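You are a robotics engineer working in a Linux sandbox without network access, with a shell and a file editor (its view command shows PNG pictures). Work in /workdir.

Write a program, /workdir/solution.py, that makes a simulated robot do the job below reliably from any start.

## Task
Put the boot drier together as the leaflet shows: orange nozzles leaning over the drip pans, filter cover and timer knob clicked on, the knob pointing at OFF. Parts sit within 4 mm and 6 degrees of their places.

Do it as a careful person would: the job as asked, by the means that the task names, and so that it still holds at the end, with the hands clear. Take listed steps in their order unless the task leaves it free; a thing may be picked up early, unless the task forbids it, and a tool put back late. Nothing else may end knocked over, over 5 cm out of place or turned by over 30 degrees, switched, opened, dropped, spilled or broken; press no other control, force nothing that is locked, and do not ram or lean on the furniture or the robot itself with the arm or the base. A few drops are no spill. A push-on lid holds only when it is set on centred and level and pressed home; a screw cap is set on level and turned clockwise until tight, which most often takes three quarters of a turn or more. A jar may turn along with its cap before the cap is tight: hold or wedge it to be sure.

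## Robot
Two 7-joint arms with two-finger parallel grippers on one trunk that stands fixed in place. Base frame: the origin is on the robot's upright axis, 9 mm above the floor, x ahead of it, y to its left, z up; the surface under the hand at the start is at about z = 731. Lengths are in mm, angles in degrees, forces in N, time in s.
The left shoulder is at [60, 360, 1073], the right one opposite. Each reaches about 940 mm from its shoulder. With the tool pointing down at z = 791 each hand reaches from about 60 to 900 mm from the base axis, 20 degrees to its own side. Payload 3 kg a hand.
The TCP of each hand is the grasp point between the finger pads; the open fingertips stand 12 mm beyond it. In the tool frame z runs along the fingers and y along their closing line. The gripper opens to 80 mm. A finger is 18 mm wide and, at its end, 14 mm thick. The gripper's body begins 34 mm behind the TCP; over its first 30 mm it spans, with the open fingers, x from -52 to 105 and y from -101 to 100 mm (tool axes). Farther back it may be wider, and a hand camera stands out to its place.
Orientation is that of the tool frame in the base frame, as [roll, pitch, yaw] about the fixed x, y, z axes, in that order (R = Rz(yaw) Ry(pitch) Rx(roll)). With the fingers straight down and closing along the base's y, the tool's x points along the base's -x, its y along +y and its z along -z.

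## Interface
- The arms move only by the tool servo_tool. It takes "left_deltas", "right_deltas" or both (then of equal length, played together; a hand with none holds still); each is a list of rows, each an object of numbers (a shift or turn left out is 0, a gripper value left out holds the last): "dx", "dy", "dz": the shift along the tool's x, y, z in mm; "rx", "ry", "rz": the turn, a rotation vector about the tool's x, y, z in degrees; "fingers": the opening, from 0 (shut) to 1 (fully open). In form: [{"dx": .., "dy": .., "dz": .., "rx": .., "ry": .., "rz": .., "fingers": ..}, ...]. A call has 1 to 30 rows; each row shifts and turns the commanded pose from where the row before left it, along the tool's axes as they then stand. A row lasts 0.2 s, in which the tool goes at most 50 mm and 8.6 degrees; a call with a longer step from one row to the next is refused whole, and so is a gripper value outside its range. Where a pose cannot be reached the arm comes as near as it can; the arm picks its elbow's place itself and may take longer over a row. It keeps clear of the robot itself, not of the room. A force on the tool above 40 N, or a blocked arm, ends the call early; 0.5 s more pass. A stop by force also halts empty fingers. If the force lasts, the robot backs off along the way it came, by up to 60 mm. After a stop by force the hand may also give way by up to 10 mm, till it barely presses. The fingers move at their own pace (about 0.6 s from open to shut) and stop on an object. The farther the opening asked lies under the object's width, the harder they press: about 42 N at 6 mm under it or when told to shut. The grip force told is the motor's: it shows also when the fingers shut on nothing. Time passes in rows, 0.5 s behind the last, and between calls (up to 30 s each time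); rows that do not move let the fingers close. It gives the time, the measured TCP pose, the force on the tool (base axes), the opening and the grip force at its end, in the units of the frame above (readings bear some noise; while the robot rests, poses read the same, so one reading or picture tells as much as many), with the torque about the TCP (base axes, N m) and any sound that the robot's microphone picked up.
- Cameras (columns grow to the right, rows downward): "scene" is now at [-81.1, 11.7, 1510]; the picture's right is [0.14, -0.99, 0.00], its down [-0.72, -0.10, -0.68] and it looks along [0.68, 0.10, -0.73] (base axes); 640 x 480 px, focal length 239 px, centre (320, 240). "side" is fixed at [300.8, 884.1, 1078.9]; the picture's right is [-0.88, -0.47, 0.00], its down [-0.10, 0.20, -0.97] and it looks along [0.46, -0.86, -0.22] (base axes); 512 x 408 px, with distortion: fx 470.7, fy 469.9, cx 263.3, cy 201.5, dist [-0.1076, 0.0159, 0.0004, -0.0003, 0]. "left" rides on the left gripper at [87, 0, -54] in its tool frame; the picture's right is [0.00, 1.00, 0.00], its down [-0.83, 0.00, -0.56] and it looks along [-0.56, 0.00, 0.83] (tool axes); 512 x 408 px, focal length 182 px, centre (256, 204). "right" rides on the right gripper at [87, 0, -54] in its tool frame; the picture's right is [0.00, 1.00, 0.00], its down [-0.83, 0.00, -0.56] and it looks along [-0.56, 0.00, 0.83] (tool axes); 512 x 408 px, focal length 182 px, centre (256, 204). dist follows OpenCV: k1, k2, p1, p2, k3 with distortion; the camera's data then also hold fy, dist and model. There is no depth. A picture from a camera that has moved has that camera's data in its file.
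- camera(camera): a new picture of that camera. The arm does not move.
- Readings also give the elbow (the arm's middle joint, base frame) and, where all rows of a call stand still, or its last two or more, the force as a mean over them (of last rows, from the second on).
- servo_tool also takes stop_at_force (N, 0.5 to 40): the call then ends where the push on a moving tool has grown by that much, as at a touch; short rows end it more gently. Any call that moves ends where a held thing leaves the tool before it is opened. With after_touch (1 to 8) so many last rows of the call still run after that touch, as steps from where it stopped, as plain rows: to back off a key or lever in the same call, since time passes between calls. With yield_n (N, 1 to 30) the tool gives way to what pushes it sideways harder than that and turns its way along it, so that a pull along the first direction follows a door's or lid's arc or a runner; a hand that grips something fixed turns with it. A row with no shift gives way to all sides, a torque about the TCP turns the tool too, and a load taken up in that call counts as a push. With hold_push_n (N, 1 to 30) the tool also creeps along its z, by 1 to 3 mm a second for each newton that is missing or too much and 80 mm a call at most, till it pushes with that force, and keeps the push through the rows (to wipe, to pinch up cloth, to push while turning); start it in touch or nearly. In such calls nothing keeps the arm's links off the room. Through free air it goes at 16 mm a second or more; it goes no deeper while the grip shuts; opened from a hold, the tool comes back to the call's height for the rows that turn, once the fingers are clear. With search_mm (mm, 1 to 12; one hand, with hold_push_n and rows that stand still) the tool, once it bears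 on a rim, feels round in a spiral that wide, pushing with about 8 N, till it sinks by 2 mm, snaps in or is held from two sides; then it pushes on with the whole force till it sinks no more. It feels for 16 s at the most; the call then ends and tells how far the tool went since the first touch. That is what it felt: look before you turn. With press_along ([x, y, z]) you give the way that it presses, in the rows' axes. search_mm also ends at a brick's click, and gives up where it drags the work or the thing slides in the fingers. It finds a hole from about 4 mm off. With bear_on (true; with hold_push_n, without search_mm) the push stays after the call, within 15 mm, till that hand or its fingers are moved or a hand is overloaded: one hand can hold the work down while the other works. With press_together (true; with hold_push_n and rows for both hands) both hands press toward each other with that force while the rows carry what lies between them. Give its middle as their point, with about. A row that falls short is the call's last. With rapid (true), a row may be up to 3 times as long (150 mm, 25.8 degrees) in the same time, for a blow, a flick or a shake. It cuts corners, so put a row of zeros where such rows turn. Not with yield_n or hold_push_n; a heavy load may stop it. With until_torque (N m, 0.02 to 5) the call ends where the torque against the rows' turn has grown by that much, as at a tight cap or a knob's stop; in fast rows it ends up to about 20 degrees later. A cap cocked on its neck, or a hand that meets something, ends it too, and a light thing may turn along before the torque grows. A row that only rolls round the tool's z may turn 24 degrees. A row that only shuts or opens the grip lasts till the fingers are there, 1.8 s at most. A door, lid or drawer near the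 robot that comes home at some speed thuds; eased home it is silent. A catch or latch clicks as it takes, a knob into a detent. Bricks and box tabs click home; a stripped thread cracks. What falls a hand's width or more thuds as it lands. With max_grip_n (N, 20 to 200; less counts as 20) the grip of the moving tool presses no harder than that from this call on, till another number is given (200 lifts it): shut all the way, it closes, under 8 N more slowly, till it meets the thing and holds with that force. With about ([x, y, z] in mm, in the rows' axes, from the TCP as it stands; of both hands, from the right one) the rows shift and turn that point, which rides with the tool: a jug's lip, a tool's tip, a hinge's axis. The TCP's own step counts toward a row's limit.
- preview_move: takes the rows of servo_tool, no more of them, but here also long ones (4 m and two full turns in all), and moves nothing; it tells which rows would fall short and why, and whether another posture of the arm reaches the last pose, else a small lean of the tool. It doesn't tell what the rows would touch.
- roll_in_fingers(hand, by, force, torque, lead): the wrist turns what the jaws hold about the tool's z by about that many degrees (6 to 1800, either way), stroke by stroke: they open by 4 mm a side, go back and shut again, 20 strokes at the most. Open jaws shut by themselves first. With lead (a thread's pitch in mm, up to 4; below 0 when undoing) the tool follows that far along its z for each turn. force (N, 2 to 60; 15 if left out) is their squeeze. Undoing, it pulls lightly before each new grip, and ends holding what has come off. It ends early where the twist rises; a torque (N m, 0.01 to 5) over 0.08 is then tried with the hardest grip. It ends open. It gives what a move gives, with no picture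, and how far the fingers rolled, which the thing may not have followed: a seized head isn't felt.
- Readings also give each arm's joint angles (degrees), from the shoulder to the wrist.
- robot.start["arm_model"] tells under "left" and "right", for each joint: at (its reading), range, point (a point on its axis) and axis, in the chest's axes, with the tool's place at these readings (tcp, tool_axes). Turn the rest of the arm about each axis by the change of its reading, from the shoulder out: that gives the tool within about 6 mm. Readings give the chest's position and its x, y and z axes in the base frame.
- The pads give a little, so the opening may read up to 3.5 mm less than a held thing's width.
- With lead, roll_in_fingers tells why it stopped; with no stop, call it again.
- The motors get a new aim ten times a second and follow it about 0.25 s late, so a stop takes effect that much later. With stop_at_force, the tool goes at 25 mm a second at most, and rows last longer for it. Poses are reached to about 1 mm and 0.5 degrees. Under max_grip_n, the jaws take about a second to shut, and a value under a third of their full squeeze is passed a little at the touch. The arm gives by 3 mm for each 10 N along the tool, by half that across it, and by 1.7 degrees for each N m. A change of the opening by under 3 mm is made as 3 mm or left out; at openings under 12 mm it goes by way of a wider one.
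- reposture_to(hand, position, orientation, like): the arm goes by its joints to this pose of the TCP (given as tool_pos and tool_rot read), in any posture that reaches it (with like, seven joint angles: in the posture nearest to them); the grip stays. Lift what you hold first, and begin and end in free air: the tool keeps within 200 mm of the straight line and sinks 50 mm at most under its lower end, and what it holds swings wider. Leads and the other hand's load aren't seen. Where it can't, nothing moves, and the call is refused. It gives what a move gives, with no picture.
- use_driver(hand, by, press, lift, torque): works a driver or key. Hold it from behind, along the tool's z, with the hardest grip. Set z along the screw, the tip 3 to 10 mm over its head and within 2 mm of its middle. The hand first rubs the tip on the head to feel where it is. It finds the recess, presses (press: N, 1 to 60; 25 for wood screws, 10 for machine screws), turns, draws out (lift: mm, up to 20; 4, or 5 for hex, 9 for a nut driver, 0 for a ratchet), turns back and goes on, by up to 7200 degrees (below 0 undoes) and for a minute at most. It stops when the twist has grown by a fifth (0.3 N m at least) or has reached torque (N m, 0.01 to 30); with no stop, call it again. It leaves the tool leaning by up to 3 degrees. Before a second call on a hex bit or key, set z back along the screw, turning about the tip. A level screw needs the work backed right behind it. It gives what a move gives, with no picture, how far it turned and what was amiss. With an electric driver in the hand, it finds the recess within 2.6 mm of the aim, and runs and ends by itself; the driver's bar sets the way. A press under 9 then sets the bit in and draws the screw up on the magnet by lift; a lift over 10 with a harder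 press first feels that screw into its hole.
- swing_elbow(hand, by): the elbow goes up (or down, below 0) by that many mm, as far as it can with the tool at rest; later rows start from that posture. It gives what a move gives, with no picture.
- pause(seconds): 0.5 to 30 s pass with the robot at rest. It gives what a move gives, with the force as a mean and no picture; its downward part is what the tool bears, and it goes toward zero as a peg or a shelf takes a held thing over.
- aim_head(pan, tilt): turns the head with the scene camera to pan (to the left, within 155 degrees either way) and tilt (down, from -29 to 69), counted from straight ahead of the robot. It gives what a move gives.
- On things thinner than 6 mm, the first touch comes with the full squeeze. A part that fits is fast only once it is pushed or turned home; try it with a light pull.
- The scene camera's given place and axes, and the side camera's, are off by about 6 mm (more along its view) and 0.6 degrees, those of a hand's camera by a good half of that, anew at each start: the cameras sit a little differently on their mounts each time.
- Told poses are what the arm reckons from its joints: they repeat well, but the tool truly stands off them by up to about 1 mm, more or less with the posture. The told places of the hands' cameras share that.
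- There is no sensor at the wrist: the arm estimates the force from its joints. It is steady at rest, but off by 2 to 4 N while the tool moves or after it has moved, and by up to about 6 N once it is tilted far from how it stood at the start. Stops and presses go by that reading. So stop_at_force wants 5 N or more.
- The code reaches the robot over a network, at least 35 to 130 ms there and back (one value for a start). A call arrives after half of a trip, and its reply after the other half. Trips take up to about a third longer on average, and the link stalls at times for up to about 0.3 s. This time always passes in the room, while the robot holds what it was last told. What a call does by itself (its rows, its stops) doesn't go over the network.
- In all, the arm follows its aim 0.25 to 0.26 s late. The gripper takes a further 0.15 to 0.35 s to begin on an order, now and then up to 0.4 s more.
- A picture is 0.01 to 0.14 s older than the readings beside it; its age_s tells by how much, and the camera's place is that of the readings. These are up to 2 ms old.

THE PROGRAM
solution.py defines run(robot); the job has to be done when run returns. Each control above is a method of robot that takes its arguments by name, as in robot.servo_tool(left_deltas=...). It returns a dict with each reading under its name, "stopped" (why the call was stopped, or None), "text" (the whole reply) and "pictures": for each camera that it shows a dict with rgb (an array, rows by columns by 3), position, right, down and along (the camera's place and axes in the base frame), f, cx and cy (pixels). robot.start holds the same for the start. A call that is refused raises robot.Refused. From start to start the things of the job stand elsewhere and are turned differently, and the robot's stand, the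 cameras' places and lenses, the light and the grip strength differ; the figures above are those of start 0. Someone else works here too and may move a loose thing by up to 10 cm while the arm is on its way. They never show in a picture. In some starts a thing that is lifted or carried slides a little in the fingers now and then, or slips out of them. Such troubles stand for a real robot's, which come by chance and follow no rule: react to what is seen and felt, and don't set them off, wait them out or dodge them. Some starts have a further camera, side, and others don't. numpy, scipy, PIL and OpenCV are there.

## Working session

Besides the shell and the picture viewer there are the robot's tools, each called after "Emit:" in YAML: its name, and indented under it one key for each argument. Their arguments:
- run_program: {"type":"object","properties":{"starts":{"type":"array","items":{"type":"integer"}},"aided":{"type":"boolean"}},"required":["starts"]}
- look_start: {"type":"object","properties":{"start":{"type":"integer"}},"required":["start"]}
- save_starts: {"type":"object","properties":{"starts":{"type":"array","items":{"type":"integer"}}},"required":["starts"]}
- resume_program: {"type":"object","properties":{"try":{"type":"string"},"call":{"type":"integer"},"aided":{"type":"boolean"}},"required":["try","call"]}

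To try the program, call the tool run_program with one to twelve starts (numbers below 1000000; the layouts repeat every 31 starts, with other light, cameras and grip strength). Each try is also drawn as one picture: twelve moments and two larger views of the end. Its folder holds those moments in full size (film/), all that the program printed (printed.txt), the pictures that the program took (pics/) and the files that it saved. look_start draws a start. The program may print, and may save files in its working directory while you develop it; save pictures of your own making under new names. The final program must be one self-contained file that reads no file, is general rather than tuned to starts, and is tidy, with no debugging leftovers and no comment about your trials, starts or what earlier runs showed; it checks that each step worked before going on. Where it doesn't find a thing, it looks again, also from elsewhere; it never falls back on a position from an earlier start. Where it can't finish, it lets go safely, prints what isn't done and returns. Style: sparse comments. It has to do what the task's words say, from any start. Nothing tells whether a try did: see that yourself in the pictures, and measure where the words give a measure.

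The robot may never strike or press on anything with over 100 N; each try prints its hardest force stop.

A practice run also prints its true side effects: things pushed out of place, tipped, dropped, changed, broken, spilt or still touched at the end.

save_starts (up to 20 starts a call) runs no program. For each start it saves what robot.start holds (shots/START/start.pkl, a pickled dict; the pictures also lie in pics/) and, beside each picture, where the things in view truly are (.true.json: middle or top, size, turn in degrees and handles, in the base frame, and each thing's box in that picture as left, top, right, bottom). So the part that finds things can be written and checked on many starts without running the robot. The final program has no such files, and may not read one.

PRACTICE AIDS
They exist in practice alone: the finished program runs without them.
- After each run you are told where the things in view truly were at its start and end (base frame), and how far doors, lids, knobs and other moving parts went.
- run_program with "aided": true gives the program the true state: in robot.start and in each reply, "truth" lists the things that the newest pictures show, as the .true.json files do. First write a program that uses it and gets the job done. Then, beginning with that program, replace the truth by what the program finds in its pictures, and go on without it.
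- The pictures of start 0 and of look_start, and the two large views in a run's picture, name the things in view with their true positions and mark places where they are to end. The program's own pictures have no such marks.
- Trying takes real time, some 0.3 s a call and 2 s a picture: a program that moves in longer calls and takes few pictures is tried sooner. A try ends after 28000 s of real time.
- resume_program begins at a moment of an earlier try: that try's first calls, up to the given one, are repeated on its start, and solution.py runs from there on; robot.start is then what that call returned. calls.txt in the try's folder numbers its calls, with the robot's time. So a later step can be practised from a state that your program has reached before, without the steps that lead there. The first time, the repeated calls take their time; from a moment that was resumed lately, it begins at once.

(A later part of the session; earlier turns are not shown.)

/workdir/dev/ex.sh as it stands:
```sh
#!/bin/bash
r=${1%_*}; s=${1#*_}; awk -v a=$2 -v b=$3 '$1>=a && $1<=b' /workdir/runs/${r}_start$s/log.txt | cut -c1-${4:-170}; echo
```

Emit:
run_program:
  starts: [408,409,410,411,412,413,414,415,416,417,418,419]
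  aided: true

```text
start 408: the program ran to its end; ended at 779 s after 433 calls; force stops 0; side effects: none; picture: runs/039_start408/film.png
truly, at the start (base frame, mm): drier unit middle [752.0, 252.0, 777.0], turned -6.0 degrees; boot duct middle [446.0, 504.0, 789.0], turned 9.0 degrees; boot nozzle middle [657.0, 426.0, 786.0], turned -54.0 degrees; glove duct middle [537.0, 508.0, 769.0], turned -70.0 degrees; glove paddle middle [842.0, 439.0, 787.0], turned -1.0 degrees; drip pan middle [481.0, 388.0, 750.0], turned 55.0 degrees; boot duct middle [487.0, 70.0, 789.0], turned 144.0 degrees; boot nozzle middle [733.0, -28.0, 786.0], turned 66.0 degrees; glove duct middle [638.0, 95.0, 769.0], turned -46.0 degrees; glove paddle middle [732.0, -137.0, 787.0], turned -91.0 degrees; drip pan middle [585.0, -45.0, 750.0], turned -98.0 degrees; air filter middle [512.0, 152.0, 752.0], turned 162.0 degrees; cedar block middle [661.0, -57.0, 754.0], turned -10.0 degrees; filter cover middle [537.0, 264.0, 755.0], turned -71.0 degrees; timer knob middle [619.0, -219.0, 751.0], turned -55.0 degrees
truly, at the end (base frame, mm): drier unit middle [726.0, 241.0, 777.0], turned -4.0 degrees; boot duct middle [619.0, 295.0, 842.0], turned 176.0 degrees; boot nozzle middle [618.0, 281.0, 916.0], turned -4.0 degrees; glove duct middle [768.0, 292.0, 822.0], turned -4.0 degrees; glove paddle middle [691.0, 296.0, 879.0], turned 177.0 degrees; drip pan middle [619.0, 209.0, 803.0], turned 176.0 degrees; boot duct middle [839.0, 282.0, 842.0], turned 176.0 degrees; boot nozzle middle [838.0, 269.0, 916.0], turned -4.0 degrees; glove duct middle [691.0, 297.0, 822.0], turned 177.0 degrees; glove paddle middle [768.0, 291.0, 879.0], turned 176.0 degrees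; drip pan middle [828.0, 196.0, 803.0], turned -4.0 degrees; air filter middle [693.0, 201.0, 807.0], turned 176.0 degrees; cedar block middle [726.0, 249.0, 807.0], turned -88.0 degrees; filter cover middle [693.0, 200.0, 808.0], turned 176.0 degrees; timer knob middle [763.0, 192.0, 804.0], turned -4.0 degrees; pot stand middle [651.0, -923.0, 776.0], turned -86.0 degrees
191 the drip pan isn't where it was
381 the boot nozzle doesn't sit as it should

start 409: the program ran to its end; ended at 853 s after 430 calls; force stops 0; side effects: none; picture: runs/039_start409/film.png
truly, at the start (base frame, mm): drier unit middle [764.0, 46.0, 781.0], turned -94.0 degrees; boot duct middle [567.0, 347.0, 793.0], turned -52.0 degrees; boot nozzle middle [783.0, 278.0, 791.0], turned -54.0 degrees; glove duct middle [909.0, 425.0, 773.0], turned -82.0 degrees; glove paddle middle [646.0, 416.0, 792.0], turned 9.0 degrees; drip pan middle [583.0, 254.0, 755.0], turned 117.0 degrees; boot duct middle [570.0, -196.0, 793.0], turned 0.0 degrees; boot nozzle middle [769.0, -180.0, 791.0], turned -164.0 degrees; glove duct middle [620.0, -190.0, 773.0], turned -79.0 degrees; glove paddle middle [881.0, -76.0, 792.0], turned -71.0 degrees; drip pan middle [519.0, -10.0, 755.0], turned -120.0 degrees; air filter middle [552.0, 135.0, 757.0], turned 95.0 degrees; cedar block middle [428.0, -49.0, 759.0], turned 134.0 degrees; filter cover middle [617.0, 9.0, 760.0], turned -40.0 degrees; timer knob middle [440.0, -116.0, 756.0], turned 152.0 degrees
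truly, at the end (base frame, mm): drier unit middle [761.0, 46.0, 781.0], turned -94.0 degrees; boot duct middle [818.0, 153.0, 846.0], turned 86.0 degrees; boot nozzle middle [805.0, 154.0, 921.0], turned -93.0 degrees; glove duct middle [818.0, 80.0, 826.0], turned -94.0 degrees; glove paddle middle [818.0, 80.0, 884.0], turned 86.0 degrees; drip pan middle [731.0, 154.0, 808.0], turned -93.0 degrees; boot duct middle [801.0, -67.0, 846.0], turned -94.0 degrees; boot nozzle middle [787.0, -65.0, 921.0], turned -94.0 degrees; glove duct middle [812.0, 4.0, 826.0], turned 86.0 degrees; glove paddle middle [812.0, 4.0, 884.0], turned -94.0 degrees; drip pan middle [715.0, -55.0, 808.0], turned -94.0 degrees; air filter middle [722.0, 79.0, 810.0], turned -94.0 degrees; cedar block middle [770.0, 46.0, 812.0], turned -31.0 degrees; filter cover middle [722.0, 79.0, 813.0], turned 86.0 degrees; timer knob middle [713.0, 10.0, 809.0], turned -93.0 degrees; splash guard middle [610.0, -850.0, 757.0], turned -93.0 degrees
172 the drip pan doesn't sit as it should

start 410: the program ran to its end; ended at 856 s after 469 calls; force stops 0; side effects: none; picture: runs/039_start410/film.png
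truly, at the start (base frame, mm): drier unit middle [783.0, 37.0, 785.0], turned -99.0 degrees; boot duct middle [903.0, 27.0, 797.0], turned 165.0 degrees; boot nozzle middle [797.0, 288.0, 794.0], turned 89.0 degrees; glove duct middle [876.0, 404.0, 777.0], turned -117.0 degrees; glove paddle middle [628.0, 368.0, 795.0], turned 113.0 degrees; drip pan middle [654.0, 229.0, 758.0], turned -169.0 degrees; boot duct middle [805.0, -366.0, 797.0], turned 109.0 degrees; boot nozzle middle [849.0, -212.0, 794.0], turned 121.0 degrees; glove duct middle [652.0, 28.0, 777.0], turned 171.0 degrees; glove paddle middle [751.0, -245.0, 795.0], turned -20.0 degrees; drip pan middle [544.0, -150.0, 758.0], turned -172.0 degrees; air filter middle [603.0, 162.0, 760.0], turned 172.0 degrees; cedar block middle [637.0, -134.0, 762.0], turned 156.0 degrees; filter cover middle [569.0, 48.0, 763.0], turned 37.0 degrees; timer knob middle [568.0, -266.0, 759.0], turned 51.0 degrees
truly, at the end (base frame, mm): drier unit middle [783.0, 38.0, 785.0], turned -99.0 degrees; boot duct middle [848.0, 138.0, 850.0], turned -99.0 degrees; boot nozzle middle [836.0, 141.0, 924.0], turned -99.0 degrees; glove duct middle [831.0, -8.0, 830.0], turned -99.0 degrees; glove paddle middle [842.0, 67.0, 887.0], turned -99.0 degrees; drip pan middle [763.0, 148.0, 811.0], turned -99.0 degrees; boot duct middle [813.0, -79.0, 850.0], turned -99.0 degrees; boot nozzle middle [800.0, -77.0, 924.0], turned -99.0 degrees; glove duct middle [842.0, 67.0, 830.0], turned 81.0 degrees; glove paddle middle [831.0, -8.0, 887.0], turned 81.0 degrees; drip pan middle [729.0, -61.0, 811.0], turned 81.0 degrees; air filter middle [747.0, 74.0, 814.0], turned -99.0 degrees; cedar block middle [792.0, 36.0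, 815.0], turned 83.0 degrees; filter cover middle [747.0, 74.0, 816.0], turned 81.0 degrees; timer knob middle [732.0, 5.0, 812.0], turned -97.0 degrees; splash guard middle [528.0, -889.0, 760.0], turned -100.0 degrees
192 the boot duct isn't where it was

start 411: the program ran to its end; ended at 830 s after 427 calls; force stops 0; side effects: none; picture: runs/039_start411/film.png
truly, at the start (base frame, mm): drier unit middle [715.0, 75.0, 771.0], turned -98.0 degrees; boot duct middle [806.0, 491.0, 784.0], turned 100.0 degrees; boot nozzle middle [917.0, 256.0, 781.0], turned 126.0 degrees; glove duct middle [533.0, 232.0, 764.0], turned 85.0 degrees; glove paddle middle [712.0, 346.0, 782.0], turned -150.0 degrees; drip pan middle [431.0, 263.0, 745.0], turned 87.0 degrees; boot duct middle [458.0, -151.0, 784.0], turned 150.0 degrees; boot nozzle middle [676.0, -126.0, 781.0], turned -94.0 degrees; glove duct middle [828.0, -178.0, 764.0], turned 162.0 degrees; glove paddle middle [763.0, -156.0, 782.0], turned -131.0 degrees; drip pan middle [577.0, -172.0, 745.0], turned 74.0 degrees; air filter middle [549.0, 36.0, 747.0], turned -138.0 degrees; cedar block middle [698.0, -222.0, 749.0], turned 68.0 degrees; filter cover middle [436.0, 73.0, 750.0], turned -21.0 degrees; timer knob middle [607.0, -252.0, 746.0], turned -142.0 degrees
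truly, at the end (base frame, mm): drier unit middle [715.0, 75.0, 771.0], turned -98.0 degrees; boot duct middle [776.0, 177.0, 836.0], turned 82.0 degrees; boot nozzle middle [763.0, 178.0, 911.0], turned -98.0 degrees; glove duct middle [773.0, 105.0, 816.0], turned -98.0 degrees; glove paddle middle [774.0, 106.0, 874.0], turned 82.0 degrees; drip pan middle [691.0, 184.0, 798.0], turned 82.0 degrees; boot duct middle [747.0, -40.0, 836.0], turned 82.0 degrees; boot nozzle middle [734.0, -39.0, 911.0], turned -97.0 degrees; glove duct middle [763.0, 30.0, 816.0], turned -97.0 degrees; glove paddle middle [763.0, 30.0, 874.0], turned -97.0 degrees; drip pan middle [662.0, -25.0, 798.0], turned -98.0 degrees; air filter middle [677.0, 110.0, 802.0], turned -97.0 degrees; cedar block middle [722.0, 73.0, 802.0], turned -37.0 degrees; filter cover middle [677.0, 110.0, 803.0], turned 82.0 degrees; timer knob middle [664.0, 41.0, 799.0], turned -98.0 degrees; splash guard middle [691.0, -831.0, 747.0], turned -86.0 degrees

start 412: the program ran to its end; ended at 799 s after 392 calls; force stops 0; side effects: none; picture: runs/039_start412/film.png
truly, at the start (base frame, mm): drier unit middle [710.0, 6.0, 777.0], turned -84.0 degrees; boot duct middle [624.0, 202.0, 789.0], turned -28.0 degrees; boot nozzle middle [883.0, 248.0, 786.0], turned -9.0 degrees; glove duct middle [688.0, 309.0, 769.0], turned -132.0 degrees; glove paddle middle [444.0, 243.0, 787.0], turned 16.0 degrees; drip pan middle [412.0, 106.0, 750.0], turned 95.0 degrees; boot duct middle [830.0, -168.0, 789.0], turned -172.0 degrees; boot nozzle middle [823.0, -265.0, 786.0], turned 53.0 degrees; glove duct middle [596.0, -160.0, 769.0], turned -131.0 degrees; glove paddle middle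 [535.0, -99.0, 787.0], turned -33.0 degrees; drip pan middle [390.0, -105.0, 750.0], turned -61.0 degrees; air filter middle [472.0, -23.0, 752.0], turned -149.0 degrees; cedar block middle [491.0, 70.0, 754.0], turned 35.0 degrees; filter cover middle [556.0, 22.0, 755.0], turned -85.0 degrees; timer knob middle [706.0, -224.0, 751.0], turned 20.0 degrees
truly, at the end (base frame, mm): drier unit middle [710.0, 6.0, 777.0], turned -84.0 degrees; boot duct middle [746.0, 121.0, 842.0], turned 96.0 degrees; boot nozzle middle [733.0, 119.0, 916.0], turned -84.0 degrees; glove duct middle [759.0, 50.0, 822.0], turned -84.0 degrees; glove paddle middle [760.0, 49.0, 879.0], turned 96.0 degrees; drip pan middle [684.0, -103.0, 803.0], turned 96.0 degrees; boot duct middle [769.0, -98.0, 842.0], turned -84.0 degrees; boot nozzle middle [756.0, -99.0, 916.0], turned -84.0 degrees; glove duct middle [767.0, -26.0, 822.0], turned 97.0 degrees; glove paddle middle [767.0, -26.0, 879.0], turned -83.0 degrees; drip pan middle [660.0, 107.0, 803.0], turned -84.0 degrees; air filter middle [665.0, 31.0, 806.0], turned -83.0 degrees; cedar block middle [718.0, 7.0, 807.0], turned -178.0 degrees; filter cover middle [665.0, 31.0, 808.0], turned -84.0 degrees; timer knob middle [668.0, -39.0, 804.0], turned -86.0 degrees; splash guard middle [747.0, -929.0, 752.0], turned -83.0 degrees

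start 413: the program ran to its end; ended at 675 s after 373 calls; force stops 0; side effects: none; picture: runs/039_start413/film.png
truly, at the start (base frame, mm): drier unit middle [654.0, 116.0, 778.0], turned -92.0 degrees; boot duct middle [813.0, 250.0, 790.0], turned -84.0 degrees; boot nozzle middle [556.0, 422.0, 788.0], turned -7.0 degrees; glove duct middle [788.0, 318.0, 770.0], turned 93.0 degrees; glove paddle middle [689.0, 371.0, 789.0], turned 131.0 degrees; drip pan middle [443.0, 338.0, 752.0], turned -173.0 degrees; boot duct middle [744.0, -134.0, 790.0], turned -80.0 degrees; boot nozzle middle [677.0, -71.0, 788.0], turned -82.0 degrees; glove duct middle [671.0, -299.0, 770.0], turned 176.0 degrees; glove paddle middle [508.0, -94.0, 789.0], turned -152.0 degrees; drip pan middle [364.0, 79.0, 752.0], turned -94.0 degrees; air filter middle [516.0, 262.0, 754.0], turned -80.0 degrees; cedar block middle [410.0, 174.0, 756.0], turned -130.0 degrees; filter cover middle [487.0, 89.0, 757.0], turned -157.0 degrees; timer knob middle [403.0, -6.0, 753.0], turned 56.0 degrees
truly, at the end (base frame, mm): drier unit middle [653.0, 116.0, 778.0], turned -92.0 degrees; boot duct middle [705.0, 225.0, 843.0], turned -92.0 degrees; boot nozzle middle [691.0, 225.0, 918.0], turned -91.0 degrees; glove duct middle [708.0, 152.0, 823.0], turned 88.0 degrees; glove paddle middle [706.0, 77.0, 881.0], turned 89.0 degrees; drip pan middle [618.0, 223.0, 805.0], turned -92.0 degrees; boot duct middle [697.0, 5.0, 843.0], turned -92.0 degrees; boot nozzle middle [684.0, 5.0, 918.0], turned -92.0 degrees; glove duct middle [706.0, 77.0, 823.0], turned 89.0 degrees; glove paddle middle [708.0, 152.0, 881.0], turned 88.0 degrees; drip pan middle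 [612.0, 13.0, 805.0], turned -92.0 degrees; air filter middle [613.0, 148.0, 809.0], turned -92.0 degrees; cedar block middle [662.0, 116.0, 809.0], turned 7.0 degrees; filter cover middle [612.0, 148.0, 810.0], turned 88.0 degrees; timer knob middle [606.0, 78.0, 806.0], turned -92.0 degrees; splash guard middle [571.0, -844.0, 754.0], turned -90.0 degrees
82 things have changed round the timer knob

start 414: the program ran to its end; ended at 887 s after 482 calls; force stops 0; side effects: none; picture: runs/039_start414/film.png
truly, at the start (base frame, mm): drier unit middle [680.0, 80.0, 780.0], turned -108.0 degrees; boot duct middle [862.0, 341.0, 793.0], turned -18.0 degrees; boot nozzle middle [758.0, 306.0, 790.0], turned -176.0 degrees; glove duct middle [619.0, 366.0, 773.0], turned -58.0 degrees; glove paddle middle [689.0, 411.0, 791.0], turned -141.0 degrees; drip pan middle [324.0, 188.0, 754.0], turned -120.0 degrees; boot duct middle [699.0, -144.0, 793.0], turned 132.0 degrees; boot nozzle middle [603.0, -299.0, 790.0], turned -72.0 degrees; glove duct middle [561.0, -226.0, 773.0], turned -61.0 degrees; glove paddle middle [780.0, -163.0, 791.0], turned -175.0 degrees; drip pan middle [514.0, -136.0, 754.0], turned 157.0 degrees; air filter middle [485.0, 148.0, 756.0], turned 35.0 degrees; cedar block middle [414.0, -135.0, 758.0], turned 71.0 degrees; filter cover middle [449.0, 58.0, 759.0], turned -3.0 degrees; timer knob middle [460.0, -212.0, 755.0], turned -129.0 degrees; leaflet middle [952.0, -268.0, 878.0], turned -92.0 degrees
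truly, at the end (base frame, mm): drier unit middle [680.0, 80.0, 780.0], turned -108.0 degrees; boot duct middle [759.0, 171.0, 845.0], turned -107.0 degrees; boot nozzle middle [746.0, 175.0, 920.0], turned -107.0 degrees; glove duct middle [743.0, 100.0, 825.0], turned -107.0 degrees; glove paddle middle [744.0, 101.0, 883.0], turned -107.0 degrees; drip pan middle [612.0, -9.0, 807.0], turned 72.0 degrees; boot duct middle [692.0, -39.0, 845.0], turned -107.0 degrees; boot nozzle middle [679.0, -35.0, 920.0], turned -107.0 degrees; glove duct middle [720.0, 28.0, 825.0], turned 73.0 degrees; glove paddle middle [720.0, 28.0, 883.0], turned -107.0 degrees; drip pan middle [675.0, 192.0, 807.0], turned 73.0 degrees; air filter middle [648.0, 122.0, 811.0], turned 72.0 degrees; cedar block middle [688.0, 78.0, 811.0], turned 33.0 degrees; filter cover middle [649.0, 122.0, 812.0], turned 72.0 degrees; timer knob middle [624.0, 56.0, 808.0], turned -109.0 degrees; splash guard middle [546.0, -881.0, 756.0], turned -92.0 degrees
88 things have changed round the timer knob
96 the timer knob left the fingers
228 the glove duct left the fingers
244 the glove duct isn't where it was

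start 415: the program ran to its end; ended at 913 s after 465 calls; force stops 0; side effects: none; picture: runs/039_start415/film.png
truly, at the start (base frame, mm): drier unit middle [816.0, 1.0, 775.0], turned -179.0 degrees; boot duct middle [717.0, 384.0, 788.0], turned 47.0 degrees; boot nozzle middle [681.0, 187.0, 785.0], turned 165.0 degrees; glove duct middle [547.0, 299.0, 768.0], turned -174.0 degrees; glove paddle middle [803.0, 278.0, 786.0], turned -32.0 degrees; drip pan middle [346.0, 99.0, 749.0], turned -148.0 degrees; boot duct middle [573.0, -344.0, 788.0], turned 76.0 degrees; boot nozzle middle [647.0, -251.0, 785.0], turned 131.0 degrees; glove duct middle [633.0, -115.0, 768.0], turned -69.0 degrees; glove paddle middle [533.0, -281.0, 786.0], turned -8.0 degrees; drip pan middle [524.0, -129.0, 749.0], turned 3.0 degrees; air filter middle [506.0, 112.0, 751.0], turned -73.0 degrees; cedar block middle [522.0, 10.0, 753.0], turned 1.0 degrees; filter cover middle [599.0, -39.0, 754.0], turned 42.0 degrees; timer knob middle [447.0, -138.0, 750.0], turned 89.0 degrees
truly, at the end (base frame, mm): drier unit middle [719.0, -7.0, 775.0], turned 180.0 degrees; boot duct middle [609.0, -54.0, 840.0], turned 180.0 degrees; boot nozzle middle [830.0, -42.0, 915.0], turned 180.0 degrees; glove duct middle [681.0, -61.0, 820.0], turned 179.0 degrees; glove paddle middle [680.0, -62.0, 878.0], turned 179.0 degrees; drip pan middle [825.0, 30.0, 802.0], turned 0.0 degrees; boot duct middle [829.0, -55.0, 840.0], turned 0.0 degrees; boot nozzle middle [610.0, -41.0, 915.0], turned 180.0 degrees; glove duct middle [757.0, -61.0, 820.0], turned 180.0 degrees; glove paddle middle [756.0, -61.0, 878.0], turned 180.0 degrees; drip pan middle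 [614.0, 31.0, 802.0], turned 0.0 degrees; air filter middle [749.0, 35.0, 806.0], turned 180.0 degrees; cedar block middle [720.0, -15.0, 806.0], turned -105.0 degrees; filter cover middle [749.0, 35.0, 807.0], turned 180.0 degrees; timer knob middle [679.0, 39.0, 803.0], turned 180.0 degrees; splash guard middle [523.0, -940.0, 751.0], turned -94.0 degrees

start 416: the program ran to its end; ended at 734 s after 389 calls; force stops 0; side effects: none; picture: runs/039_start416/film.png
truly, at the start (base frame, mm): drier unit middle [644.0, 141.0, 769.0], turned -92.0 degrees; boot duct middle [574.0, 367.0, 781.0], turned -80.0 degrees; boot nozzle middle [783.0, 444.0, 778.0], turned -23.0 degrees; glove duct middle [573.0, -57.0, 761.0], turned -25.0 degrees; glove paddle middle [418.0, 156.0, 779.0], turned -3.0 degrees; drip pan middle [461.0, 406.0, 742.0], turned -22.0 degrees; boot duct middle [562.0, -169.0, 781.0], turned -150.0 degrees; boot nozzle middle [739.0, -135.0, 778.0], turned -133.0 degrees; glove duct middle [763.0, -50.0, 761.0], turned -8.0 degrees; glove paddle middle [517.0, -277.0, 779.0], turned 36.0 degrees; drip pan middle [466.0, -48.0, 742.0], turned -63.0 degrees; air filter middle [405.0, 305.0, 744.0], turned 24.0 degrees; cedar block middle [630.0, -221.0, 746.0], turned 22.0 degrees; filter cover middle [496.0, 172.0, 747.0], turned 166.0 degrees; timer knob middle [664.0, -54.0, 743.0], turned 42.0 degrees
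truly, at the end (base frame, mm): drier unit middle [644.0, 141.0, 769.0], turned -92.0 degrees; boot duct middle [697.0, 249.0, 834.0], turned 88.0 degrees; boot nozzle middle [683.0, 250.0, 908.0], turned -92.0 degrees; glove duct middle [700.0, 177.0, 814.0], turned 88.0 degrees; glove paddle middle [700.0, 177.0, 871.0], turned 88.0 degrees; drip pan middle [611.0, 248.0, 795.0], turned -93.0 degrees; boot duct middle [688.0, 30.0, 834.0], turned 88.0 degrees; boot nozzle middle [675.0, 30.0, 908.0], turned -92.0 degrees; glove duct middle [697.0, 101.0, 814.0], turned -92.0 degrees; glove paddle middle [697.0, 101.0, 871.0], turned 88.0 degrees; drip pan middle [602.0, 37.0, 795.0], turned -92.0 degrees; air filter middle [604.0, 173.0, 799.0], turned -92.0 degrees; cedar block middle [653.0, 141.0, 799.0], turned -161.0 degrees; filter cover middle [604.0, 173.0, 800.0], turned 88.0 degrees; timer knob middle [597.0, 103.0, 796.0], turned -91.0 degrees; splash guard middle [591.0, -826.0, 744.0], turned -88.0 degrees

start 417: the program ran to its end; ended at 1212 s after 585 calls; force stops 0; side effects: none; picture: runs/039_start417/film.png
truly, at the start (base frame, mm): drier unit middle [813.0, -54.0, 773.0], turned 8.0 degrees; boot duct middle [470.0, 9.0, 785.0], turned -86.0 degrees; boot nozzle middle [788.0, 191.0, 783.0], turned 43.0 degrees; glove duct middle [700.0, 230.0, 765.0], turned -18.0 degrees; glove paddle middle [511.0, 186.0, 784.0], turned -148.0 degrees; drip pan middle [681.0, 116.0, 747.0], turned -80.0 degrees; boot duct middle [710.0, -257.0, 785.0], turned -3.0 degrees; boot nozzle middle [633.0, -411.0, 783.0], turned -76.0 degrees; glove duct middle [780.0, -295.0, 765.0], turned -31.0 degrees; glove paddle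 middle [758.0, -344.0, 784.0], turned 2.0 degrees; drip pan middle [392.0, -242.0, 747.0], turned -64.0 degrees; air filter middle [608.0, -17.0, 749.0], turned 151.0 degrees; cedar block middle [593.0, -226.0, 751.0], turned 60.0 degrees; filter cover middle [523.0, -186.0, 752.0], turned 52.0 degrees; timer knob middle [570.0, -511.0, 748.0], turned -121.0 degrees
truly, at the end (base frame, mm): drier unit middle [753.0, -46.0, 773.0], turned 8.0 degrees; boot duct middle [855.0, 17.0, 838.0], turned 9.0 degrees; boot nozzle middle [857.0, 4.0, 913.0], turned 9.0 degrees; glove duct middle [782.0, 13.0, 818.0], turned -171.0 degrees; glove paddle middle [782.0, 12.0, 876.0], turned 9.0 degrees; drip pan middle [654.0, -99.0, 800.0], turned 8.0 degrees; boot duct middle [637.0, -14.0, 838.0], turned -172.0 degrees; boot nozzle middle [639.0, -27.0, 913.0], turned 8.0 degrees; glove duct middle [708.0, 2.0, 818.0], turned -172.0 degrees; glove paddle middle [708.0, 1.0, 876.0], turned 8.0 degrees; drip pan middle [862.0, -69.0, 800.0], turned -171.0 degrees; air filter middle [730.0, -92.0, 802.0], turned -172.0 degrees; cedar block middle [752.0, -38.0, 804.0], turned 123.0 degrees; filter cover middle [729.0, -92.0, 805.0], turned 8.0 degrees; timer knob middle [799.0, -86.0, 801.0], turned 7.0 degrees
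256 the glove duct is held across its corners
409 the boot nozzle hangs askew
448 the boot nozzle doesn't sit as it should
477 the boot nozzle hangs askew

start 418: the program ran to its end; ended at 1357 s after 629 calls; force stops 0; side effects: none; picture: runs/039_start418/film.png
truly, at the start (base frame, mm): drier unit middle [683.0, 99.0, 782.0], turned -93.0 degrees; boot duct middle [889.0, 148.0, 795.0], turned -59.0 degrees; boot nozzle middle [663.0, 423.0, 792.0], turned -21.0 degrees; glove duct middle [670.0, 302.0, 775.0], turned -89.0 degrees; glove paddle middle [845.0, 265.0, 793.0], turned -157.0 degrees; drip pan middle [509.0, 323.0, 756.0], turned 70.0 degrees; boot duct middle [775.0, -197.0, 795.0], turned -100.0 degrees; boot nozzle middle [823.0, -97.0, 792.0], turned -172.0 degrees; glove duct middle [740.0, -133.0, 775.0], turned 59.0 degrees; glove paddle middle [551.0, -139.0, 793.0], turned 107.0 degrees; drip pan middle [660.0, -153.0, 756.0], turned -9.0 degrees; air filter middle [436.0, 196.0, 758.0], turned 5.0 degrees; cedar block middle [500.0, -92.0, 760.0], turned 172.0 degrees; filter cover middle [511.0, 167.0, 761.0], turned -96.0 degrees; timer knob middle [571.0, -247.0, 757.0], turned 147.0 degrees; leaflet middle [1013.0, -163.0, 880.0], turned -90.0 degrees
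truly, at the end (base frame, mm): drier unit middle [683.0, 99.0, 782.0], turned -93.0 degrees; boot duct middle [726.0, -13.0, 847.0], turned -92.0 degrees; boot nozzle middle [722.0, 207.0, 922.0], turned -92.0 degrees; glove duct middle [739.0, 135.0, 827.0], turned 88.0 degrees; glove paddle middle [736.0, 59.0, 885.0], turned -92.0 degrees; drip pan middle [640.0, -4.0, 809.0], turned 88.0 degrees; boot duct middle [736.0, 207.0, 847.0], turned 87.0 degrees; boot nozzle middle [712.0, -13.0, 922.0], turned -91.0 degrees; glove duct middle [735.0, 59.0, 827.0], turned 87.0 degrees; glove paddle middle [738.0, 135.0, 885.0], turned 88.0 degrees; drip pan middle [650.0, 207.0, 809.0], turned 87.0 degrees; air filter middle [642.0, 131.0, 813.0], turned 87.0 degrees; cedar block middle [691.0, 99.0, 813.0], turned -152.0 degrees; filter cover middle [642.0, 131.0, 814.0], turned -93.0 degrees; timer knob middle [635.0, 62.0, 810.0], turned -94.0 degrees; splash guard middle [550.0, -792.0, 758.0], turned -94.0 degrees
89 things have changed round the timer knob
137 the cedar block left the fingers
210 the drip pan left the fingers
342 the boot duct left the fingers
548 the boot nozzle is held across its corners

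start 419: the program ran to its end; ended at 767 s after 408 calls; force stops 0; side effects: none; picture: runs/039_start419/film.png
truly, at the start (base frame, mm): drier unit middle [752.0, 51.0, 769.0], turned -87.0 degrees; boot duct middle [407.0, 237.0, 781.0], turned -4.0 degrees; boot nozzle middle [906.0, 212.0, 778.0], turned -128.0 degrees; glove duct middle [487.0, 224.0, 761.0], turned -5.0 degrees; glove paddle middle [560.0, 425.0, 779.0], turned 31.0 degrees; drip pan middle [616.0, 269.0, 742.0], turned 31.0 degrees; boot duct middle [608.0, -143.0, 781.0], turned 17.0 degrees; boot nozzle middle [691.0, -313.0, 778.0], turned 31.0 degrees; glove duct middle [476.0, 9.0, 761.0], turned 133.0 degrees; glove paddle middle [780.0, -187.0, 779.0], turned 140.0 degrees; drip pan middle [428.0, -70.0, 742.0], turned 26.0 degrees; air filter middle [588.0, 119.0, 744.0], turned -7.0 degrees; cedar block middle [472.0, 84.0, 746.0], turned -51.0 degrees; filter cover middle [610.0, 40.0, 748.0], turned 54.0 degrees; timer knob middle [487.0, -217.0, 743.0], turned -99.0 degrees
truly, at the end (base frame, mm): drier unit middle [751.0, 51.0, 769.0], turned -87.0 degrees; boot duct middle [794.0, 162.0, 834.0], turned 93.0 degrees; boot nozzle middle [781.0, 162.0, 908.0], turned -87.0 degrees; glove duct middle [804.0, 91.0, 814.0], turned 93.0 degrees; glove paddle middle [804.0, 91.0, 871.0], turned 93.0 degrees; drip pan middle [718.0, -56.0, 795.0], turned 93.0 degrees; boot duct middle [804.0, -57.0, 834.0], turned -88.0 degrees; boot nozzle middle [791.0, -57.0, 908.0], turned -88.0 degrees; glove duct middle [807.0, 15.0, 814.0], turned -87.0 degrees; glove paddle middle [808.0, 15.0, 871.0], turned 93.0 degrees; drip pan middle [708.0, 154.0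, 795.0], turned 93.0 degrees; air filter middle [708.0, 79.0, 800.0], turned -87.0 degrees; cedar block middle [760.0, 51.0, 799.0], turned 13.0 degrees; filter cover middle [708.0, 78.0, 801.0], turned 93.0 degrees; timer knob middle [707.0, 8.0, 797.0], turned -87.0 degrees; splash guard middle [673.0, -877.0, 744.0], turned -86.0 degrees
```

```bash
cd /workdir && export OMP_NUM_THREADS=1; python dev/ev.py 039 2>&1 | grep calls | cut -c1-220
```

```text
039_start408 434 calls 778.8 s 17 carries 10 slid? 16 ['boot nozzle 2.7 z0.7 y0 t0', 'timer knob 0.4 z0.7 y0 t0']
039_start409 431 calls 852.6 s 15 carries 17 slid? 16 ['timer knob 1.0 z0.7 y1 t0']
039_start410 470 calls 855.6 s 18 carries 17 slid? 16 ['timer knob 1.0 z0.7 y2 t0']
039_start411 428 calls 830.2 s 15 carries 6 slid? 16 ['timer knob 0.8 z0.7 y0 t0']
039_start412 393 calls 798.8 s 14 carries 13 slid? 16 ['timer knob 0.6 z0.7 y-2 t0']
039_start413 374 calls 675.3 s 15 carries 9 slid? 16 ['timer knob 0.5 z0.7 y0 t0']
039_start414 483 calls 886.9 s 19 carries 15 slid? 16 ['glove duct 0.6 z0.7 y1 t180', 'timer knob 0.2 z0.7 y-1 t0']
039_start415 466 calls 912.6 s 17 carries 12 slid? 16 ['timer knob 0.0 z0.7 y0 t0']
039_start416 390 calls 733.8 s 14 carries 8 slid? 16 ['timer knob 0.5 z0.7 y1 t0']
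039_start417 586 calls 1211.7 s 20 carries 18 slid? 16 ['timer knob 0.0 z0.7 y-1 t0']
039_start418 630 calls 1356.7 s 21 carries 11 slid? 16 ['timer knob 0.5 z0.7 y-1 t0']
039_start419 409 calls 766.5 s 15 carries 5 slid? 16 ['timer knob 0.7 z1.7 y0 t0']
```

```bash
cd /workdir && export OMP_NUM_THREADS=1; dev/ex.sh 039_414 215 300 140 | grep "CARRY\|PRINT\|FOUND \[(\|DRAG\|^244"; dev/ex.sh 039_417 392 520 140 | grep "CARRY\|PRINT\|FOUND \[(\|DRAG\|held\|SLID\|grip"; dev/ex.sh 039_418 535 580 140 | grep "CARRY\|PRINT\|FOUND \[(\|DRAG\|held\|SLID\|grip"; dev/ex.sh 039_408 375 382 140;  dev/ex.sh 039_409 166 172 140; for p in '03[5-7]' '03[89]'; do cat runs/$p*/log.txt | grep -B1 "settle pa" | grep -A1 see | grep -o "settle pa [0-9.]*" | awk '{s+=$3; n++; if($3>2.4)k++} END{print s/n,n,k}'; done
```

```text
228 PRINT the glove duct left the fingers
241    FOUND [('gd', [656.0, 290.0, 757.0], [-1.0, -0.0, -0.0], (3, 90))] missing [] 1.4s
241 CARRY glove duct left cost 91 w 26 38.0 at [656. 290. 757.] lean 15 15 [500. 220. 757.] [-17.9   0.   46.8]
244    see [ 0.9  0.2 -2.2] bd89 no78 gp73 co73 gd8
244 PRINT the glove duct isn't where it was
257    FOUND [('gd', [626.0, 351.0, 757.0], [-1.0, -0.0, -0.0], (3, 90))] missing [] 1.4s
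257 CARRY glove duct left cost 53 w 26 38.0 at [626. 351. 757.] lean 15 15 [520. 320. 757.] [-9.2 -0.  10.5]
277 CARRY glove duct left cost 29 w 26 38.0 at [521. 320. 757.] lean 45 45 seat [-6.6  0.  48.6]
300 CARRY glove duct right cost 18 w 26 38.0 at [ 560. -228.  770.] lean 0 0 seat [ 0. -0. 49.]
392    see [-0.1 -0.1 -0.8] pa98 co89 no90 bd86 gp79 ('held', [0.0, 0.0, 0.1], [-0.0, -0.0, 0.0])
397 CARRY boot nozzle right cost 73 w 31 43.0 at [ 634. -411.  782.] lean 0 0 [ 480. -220.  782.] [ -0. -22.  71.]
402    grip 30.2 35.4 [-0.3  2.3 -0.8]
405    see [0. 0. 0.] no82 ('held', [0.1, -0.2, -0.0], [0.2, 0.0, 0.2])
405    SLID? -0.02 -> 0.87 [ 0.1  0.1 -0. ] [0.3 0.  0.2]
409    see [0. 0. 0.] no7 ('held', [0.0, 0.0, 0.0], [0.0, 0.0, 0.0])
409    SLID? 0.04 -> 0.18 [0.7 0.1 0. ] [-0.  0. -0.]
409 PRINT the boot nozzle hangs askew
427    FOUND [('no', [419.0, -50.0, 759.0], [-0.0, -0.73, -0.68], (3, 133))] missing [] 2.1s
427 CARRY boot nozzle right cost 36 w 31 43.0 at [419. -50. 760.] lean 43 60 [ 460. -140.  800.] [ -0. -29.  67.]
433    grip 31.0 35.9 [0.4 2.  0.6]
436    see [0. 0. 0.] no78 ('held', [0.7, 0.8, -0.1], [-0.1, 0.0, 0.5])
436    SLID? 0.09 -> 0.83 [ 0.8  0.1 -0.1] [-0.1  0.   0.6]
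440    see [0. 0. 0.] no66 ('held', [0.2, -0.5, 0.1], [0.0, -0.0, -0.4])
440    SLID? 0.33 -> 0.71 [0.2 0.  0.1] [ 0.1 -0.  -0.4]
443    see [0. 0. 0.] no68 ('held', [-0.2, 0.0, 0.0], [-0.0, -0.0, -0.0])
443    SLID? 0.64 -> 0.78 [-0.2  0.   0.1] [-0. -0. -0.]
448 PRINT the boot nozzle doesn't sit as it should
462    FOUND [('no', [463.0, -142.0, 782.0], [0.0, -0.0, 1.0], (1, 0))] missing [] 2.0s
462 CARRY boot nozzle left cost 66 w 31 43.0 at [788. 191. 782.] lean 0 0 [660. 200. 782.] [  0. -22.  71.]
470    grip 30.2 35.6 [1.3 0.5 0.5]
473    see [-0.7 -0.3  0.4] gd98 no66 gd79 ('held', [0.2, -0.4, -0.1], [0.1, 0.0, -0.4])
473    SLID? -0.02 -> 0.77 [ 1.2  0.  -0.7] [ 0.2 -0.7 -0.4]
477    see [0.5 0.5 0.7] gd83 ce64 no10 gd97 ('held', [0.0, 0.0, 0.0], [0.0, 0.0, 0.0])
477    SLID? -0.04 -> 0.15 [0. 0. 0.] [-0.  0.  0.]
477 PRINT the boot nozzle hangs askew
495    FOUND [('no', [594.0, 105.0, 758.0], [-0.0, 0.94, 0.34], (1, 70))] missing [] 2.1s
539 CARRY boot nozzle left cost 19 w 31 43.0 at [663. 423. 791.] lean 0 0 seat [ -0. -22.  71.]
547    grip 30.3 42.4 [1.2 0.5 0.2]
548 PRINT the boot nozzle is held across its corners
569    FOUND [('no', [518.0, 344.0, 792.0], [0.0, -0.0, 1.0], (1, 0))] missing [] 2.0s
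569 CARRY boot nozzle left cost 19 w 31 43.0 at [518. 344. 792.] lean 0 0 seat [ -0. -22.  71.]
575    grip 30.3 42.0 [ 0.6 -0.4  1.3]
578    see [-0.  -0.1  0.3] bd99 no81 ('held', [-0.0, 0.0, -0.1], [-0.0, 0.0, -0.1])
578    SLID? -0.02 -> 0.86 [-0.  -0.  -0.1] [-0.   0.  -0.2]
375    see [ 0.7 -0.2 -0.2] U87 pa17 gp93 gd64 bd95 gd96 co87 gp94 ce80 bd87 no92 kn82 pa76 ('held', [-0.0, -0.0, 0.0], [-0.0, 0.0, 0.1])
377    !  3 (left hand): it sank and bears again, or is held from two sides; the comm [-0.8, -3.2, -18.1]
377    push 19.4 -> 1.3 True [-2.3  3.  -0.2]
378    settle no 1.8 1.3 True
381    see [ 0.6 -1.  -0.4] pa68 gp93 gd91 bd93 gd97 co87 gp93 bd90 no56 kn71 pa86
381 PRINT the boot nozzle doesn't sit as it should

167    push 4.3 -> -1.2 True [-3.1 -3.7 10.5]
168    settle pa 0.0 0.0 True
172    see [ 1.6 -0.4 -0.2] U89 pa80 pa89 gp87 ce86 co81 no91 kn91
172    settle pa 4.7 0.8 False
172 PRINT the drip pan doesn't sit as it should

1.36087 92 1
1.49273 55 5
```

```bash
cd /workdir && ls && ls src dev | head -120 && cat dev/build.sh dev/mk.sh && grep -n "3\.5" src/30_fit.py
```

```text
dev
old
pics
runs
shots
solution.py
src
start0
dev:
adj.pkl
base0.py
build.sh
calib.py
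calls.py
cols.npy
core.py
d.py
ev.py
ex.sh
fingers.pkl
hs.py
iso.py
j.py
joints.npy
lay.py
mk.sh
mont.py
pairs.pkl
par.json
pv.py
pw.py
replay.py
shapefit.py
show1.py
slips.py
snap.py
sub.py
t1.py
t10.py
t11.py
t12.py
t13.py
t14.py
t15.py
t16.py
t17.py
t18.py
t19.py
t2.py
t20.py
t21.py
t22.py
t23.py
t24.py
t25.py
t26.py
t27.py
t28.py
t3.py
t30.py
t31.py
t32.py
t33.py
t34.py
t4.py
t40.py
t41.py
t42.py
t43.py
t44.py
t45.py
t46.py
t47.py
t48.py
t49.py
t5.py
t50.py
t51.py
t52.py
t53.py
t6.py
t60.py
t61.py
t62.py
t63.py
t64.py
t65.py
t66.py
t67.py
t68.py
t7.py
t70.py
t71.py
t72.py
t73.py
t74.py
t75.py
t8.py
t9.py
tab.py
tap.py
tr.py
util.py
wound.py
x_drag.py
x_drop.py
x_flip.py
x_knob.py
x_seat.py
x_stick.py
x_survey.py
x_turn.py

src:
10_geometry.py
20_shapes.py
30_fit.py
35_seek.py
40_arm.py
45_kinds.py
50_bench.py
60_plan.py
65_planner.py
70_job.py
#!/bin/bash
# build.sh [extra files...] : core -> dev/core.py ; core+extras -> solution.py
cd /workdir; cat src/[0-9]*.py > dev/core.py
cat dev/core.py "$@" > solution.py
#!/bin/bash
cd /workdir; dev/build.sh dev/snap.py dev/tap.py "$@"
178:        keep = (depth[0] > distance - 3.5) & (shown[1] == paint) & (shown[2] == shown[3]) & weights.any(1)
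```

```bash
cd /workdir && sed -n 120,330p src/30_fit.py
```

```text
    def grain(self):
        light = np.log(self.rgb.mean(2) + 15)
        return np.tanh(20 * (cv2.GaussianBlur(light, (0, 0), 1) - cv2.GaussianBlur(light, (0, 0), 2.5)))

    def likeness(self, earlier, body):
        """How much a held body looks as it did in an earlier picture, whatever the light."""
        inside = (self.depths([body]) < self.depths([])).repeat(4, 0).repeat(4, 1)
        return unit(self.grain[inside]) @ unit(earlier.grain[inside])

    def shows_colour_of(self, body, scene):
        """For some pixels where the body should be in plain sight, whether they have its colour."""
        pixels = self.pixels(apply(self.seen(body), body.shape.skin[0]))
        pixels = pixels[self.within(pixels)]
        column, row = pixels[self.cast(pixels, [body])[0] <= self.cast(pixels, scene)[0]].round().astype(int).T
        paints = self.paints[row, column]
        return np.isin(paints[paints != HIDDEN], list(LOOKS[body.shape]))

    def outline(self, body):
        """The body's contours: points in its frame, their pixels, outward normals, paints and lengths."""
        seen, edges = self.seen(body), body.shape.edges
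        sight = edges[:, 0] - inv(seen)[:3, 3]
        which = np.flatnonzero((sight * edges[:, 2]).sum(1) * (sight * edges[:, 3]).sum(1) < 0)
        points, steps, one, other = edges[which].transpose(1, 0, 2) @ seen[:3, :3].T
        points = points + seen[:3, 3]
        pixels = self.pixels(points)
        along = self.pixels(points + steps) - pixels
        normals = unit(along)[:, ::-1] * (1, -1)
        normals *= np.sign(((self.pixels(points + 0.1 * (one + other)) - pixels) * normals).sum(1))[:, None]
        keep = self.within(pixels) & (points[:, 2] > 20)
        return (edges[which[keep], 0], pixels[keep], normals[keep], body.shape.edge_paint[which[keep]],
                norm(along[keep]))


def balanced(rgb):
    """The picture scaled so that the table has its usual colour."""
    rgb = rgb.astype(np.float32)
    some = rgb[:300:4, ::4].reshape(-1, 3)
    red, green, blue = some.T
    wood = (green > 70) & (blue < 0.93 * green) & (blue > 0.4 * green) & (abs(red / (green + 1) - 1.05) < 0.17)
    return rgb * (TABLE_RGB / np.median(some[wood], axis=0)) if wood.sum() > 200 else rgb


def sample(image, pixels):
    pixels = pixels.astype(np.float32)
    return cv2.remap(image, pixels[..., 0], pixels[..., 1], cv2.INTER_LINEAR, borderMode=cv2.BORDER_REPLICATE)


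class Trace:
    """Where a picture shows a body's visible contours, sought within some pixels of where they should be."""

    def __init__(self, view, body, scene, reach):
        self.view, self.body = view, body
        points, pixels, normals, paint, length = view.outline(body)
        distance = norm(apply(view.seen(body), points))
        aside = np.array([[0], [-0.7], [0.7], [1.9]]) + np.array([[0], [0], [1], [1]]) * 0.6 * view.focal / distance
        probes = pixels + aside[..., None] * normals
        depth, shown = (a.reshape(4, -1) for a in view.cast(probes.reshape(-1, 2), scene))
        weights = CONTRAST[paint, shown[2]]
        keep = (depth[0] > distance - 3.5) & (shown[1] == paint) & (shown[2] == shown[3]) & weights.any(1)
        self.points, self.normals, self.length = points[keep], normals[keep], length[keep]
        self.found, self.weight = pixels[keep], np.zeros(keep.sum())
        if keep.any():
            self.seek(weights[keep], reach)

    def seek(self, weights, reach):
        steps = np.arange(-reach - 1.25, reach + 1.3, 0.5)
        line = self.found[:, None] + steps[:, None] * self.normals[:, None]
        aside = (self.normals[:, ::-1] * (1, -1))[:, None]
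        colours = sum(sample(self.view.rgb, line + k * aside) for k in (-1, 0, 1)) / 3
        level = (colours * weights[:, None]).sum(2)
        fall, steps = level[:, :-3] - level[:, 3:], steps[:-3] + 0.75
        inner = fall[:, 1:-1]
        peaks = np.where((inner >= fall[:, :-2]) & (inner > fall[:, 2:]), np.maximum(inner, 0), 0)
        best = (peaks * np.exp(-0.5 * (steps[1:-1] / reach) ** 2)).argmax(1)
        rows = np.arange(len(best))
        before, peak, after = (fall[rows, best + k] for k in range(3))
        fine = np.clip(0.25 * (after - before) / np.maximum(2 * peak - before - after, 1e-3), -0.5, 0.5)
        self.found = self.found + (steps[best + 1] + fine)[:, None] * self.normals
        inside, outside = (sample(self.view.rgb, (self.found + k * self.normals)[None])[0] for k in (-1.5, 1.5))
        share = (inside - outside) * weights
        darker = (share * (outside - inside) / (outside + inside + 1)).sum(1) / np.maximum(share.sum(1), 5)
        self.found += BLEED * np.clip(darker, -1, 1)[:, None] * self.normals
        self.weight = np.clip((peaks[rows, best] - 5) / 15, 0, 1) * self.length

    def misfit(self):
        """Each point's miss in pixels, its place in the base frame, and the miss's gradient there."""
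        view, camera = self.view, self.view.camera
        points = apply(view.seen(self.body), self.points)
        miss = ((view.pixels(points) - self.found) * self.normals).sum(1)
        depth = np.maximum(points[:, 2:], 1.0)
        slope = np.c_[self.normals, -(self.normals * points[:, :2] / depth).sum(1)] * view.focal / depth
        return miss, apply(camera, points), slope @ camera[:3, :3].T


class Unknown:
    """Lets a thing's frame shift and turn about a pivot, as far as the spreads (mm, degrees) make likely."""

    def __init__(self, thing, spread, pivot=None):
        self.thing, self.start, self.spread = thing, thing.frame, np.array(spread, float)
        self.pivot = thing.frame[:3, 3] if pivot is None else np.array(pivot, float)
        self.change = np.zeros(6)

    def step(self, by):
        self.change += by
        self.thing.frame = shift(self.change[:3]) @ turn(self.change[3:], self.pivot) @ self.start

    def jacobian(self, trace, points, slope):
        view, body = trace.view, trace.body
        held = body.parent is view.hand
        if self.thing is body:
            sign, parent = 1, view.frame if held else body.world @ inv(body.frame)
        elif self.thing is body.parent:
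            sign, parent = 1, pose()
        elif self.thing is view.mount:
            sign, parent = -1, view.frame
        elif self.thing is view and not held:
            sign, parent = -1, pose()
        else:
            return None
        arm = points - apply(parent, self.pivot + self.change[:3])
        return sign * np.c_[slope @ parent[:3, :3], np.radians(np.cross(arm, slope) @ parent[:3, :3])]


def fit(views, bodies, unknowns, scene, reaches=(6, 3, 2)):
    """Moves the unknowns till the bodies' contours lie on the pictures' edges. Returns the last traces."""
    prior = np.concatenate([u.spread for u in unknowns]) ** -2
    for reach in reaches:
        traces = [Trace(view, body, scene, reach) for view in views
                  for body in bodies + (view.fingers if any(u.thing is view.mount for u in unknowns) else [])]
        for width in (0.6 * reach, 0.35 * reach, 0.2 * reach):
            normal = np.diag(prior)
            pull = -prior * np.concatenate([u.change for u in unknowns])
            for trace in traces:
                miss, points, slope = trace.misfit()
                blocks = {i: u.jacobian(trace, points, slope) for i, u in enumerate(unknowns)}
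                used = [i for i in blocks if blocks[i] is not None]
                if used and len(miss):
                    columns = np.concatenate([np.arange(6) + 6 * i for i in used])
                    jacobian = np.hstack([blocks[i] for i in used])
                    weighted = jacobian.T * (trace.weight / (1 + (miss / width) ** 2))
                    normal[np.ix_(columns, columns)] += weighted @ jacobian
                    pull[columns] -= weighted @ miss
            for unknown, by in zip(unknowns, np.linalg.solve(normal, pull).reshape(-1, 6)):
                unknown.step(by)
    return traces


def support(traces, body):
    """The share of the body's visible contour that lies on edges, and that contour's length in pixels."""
    mine = [t for t in traces if t.body is body]
    total = sum(t.length.sum() for t in mine)
    good = sum(np.minimum(3 * t.weight, t.length) @ np.exp(-(t.misfit()[0] / 1.1) ** 2) for t in mine)
    return good / max(total, 1.0), total
```

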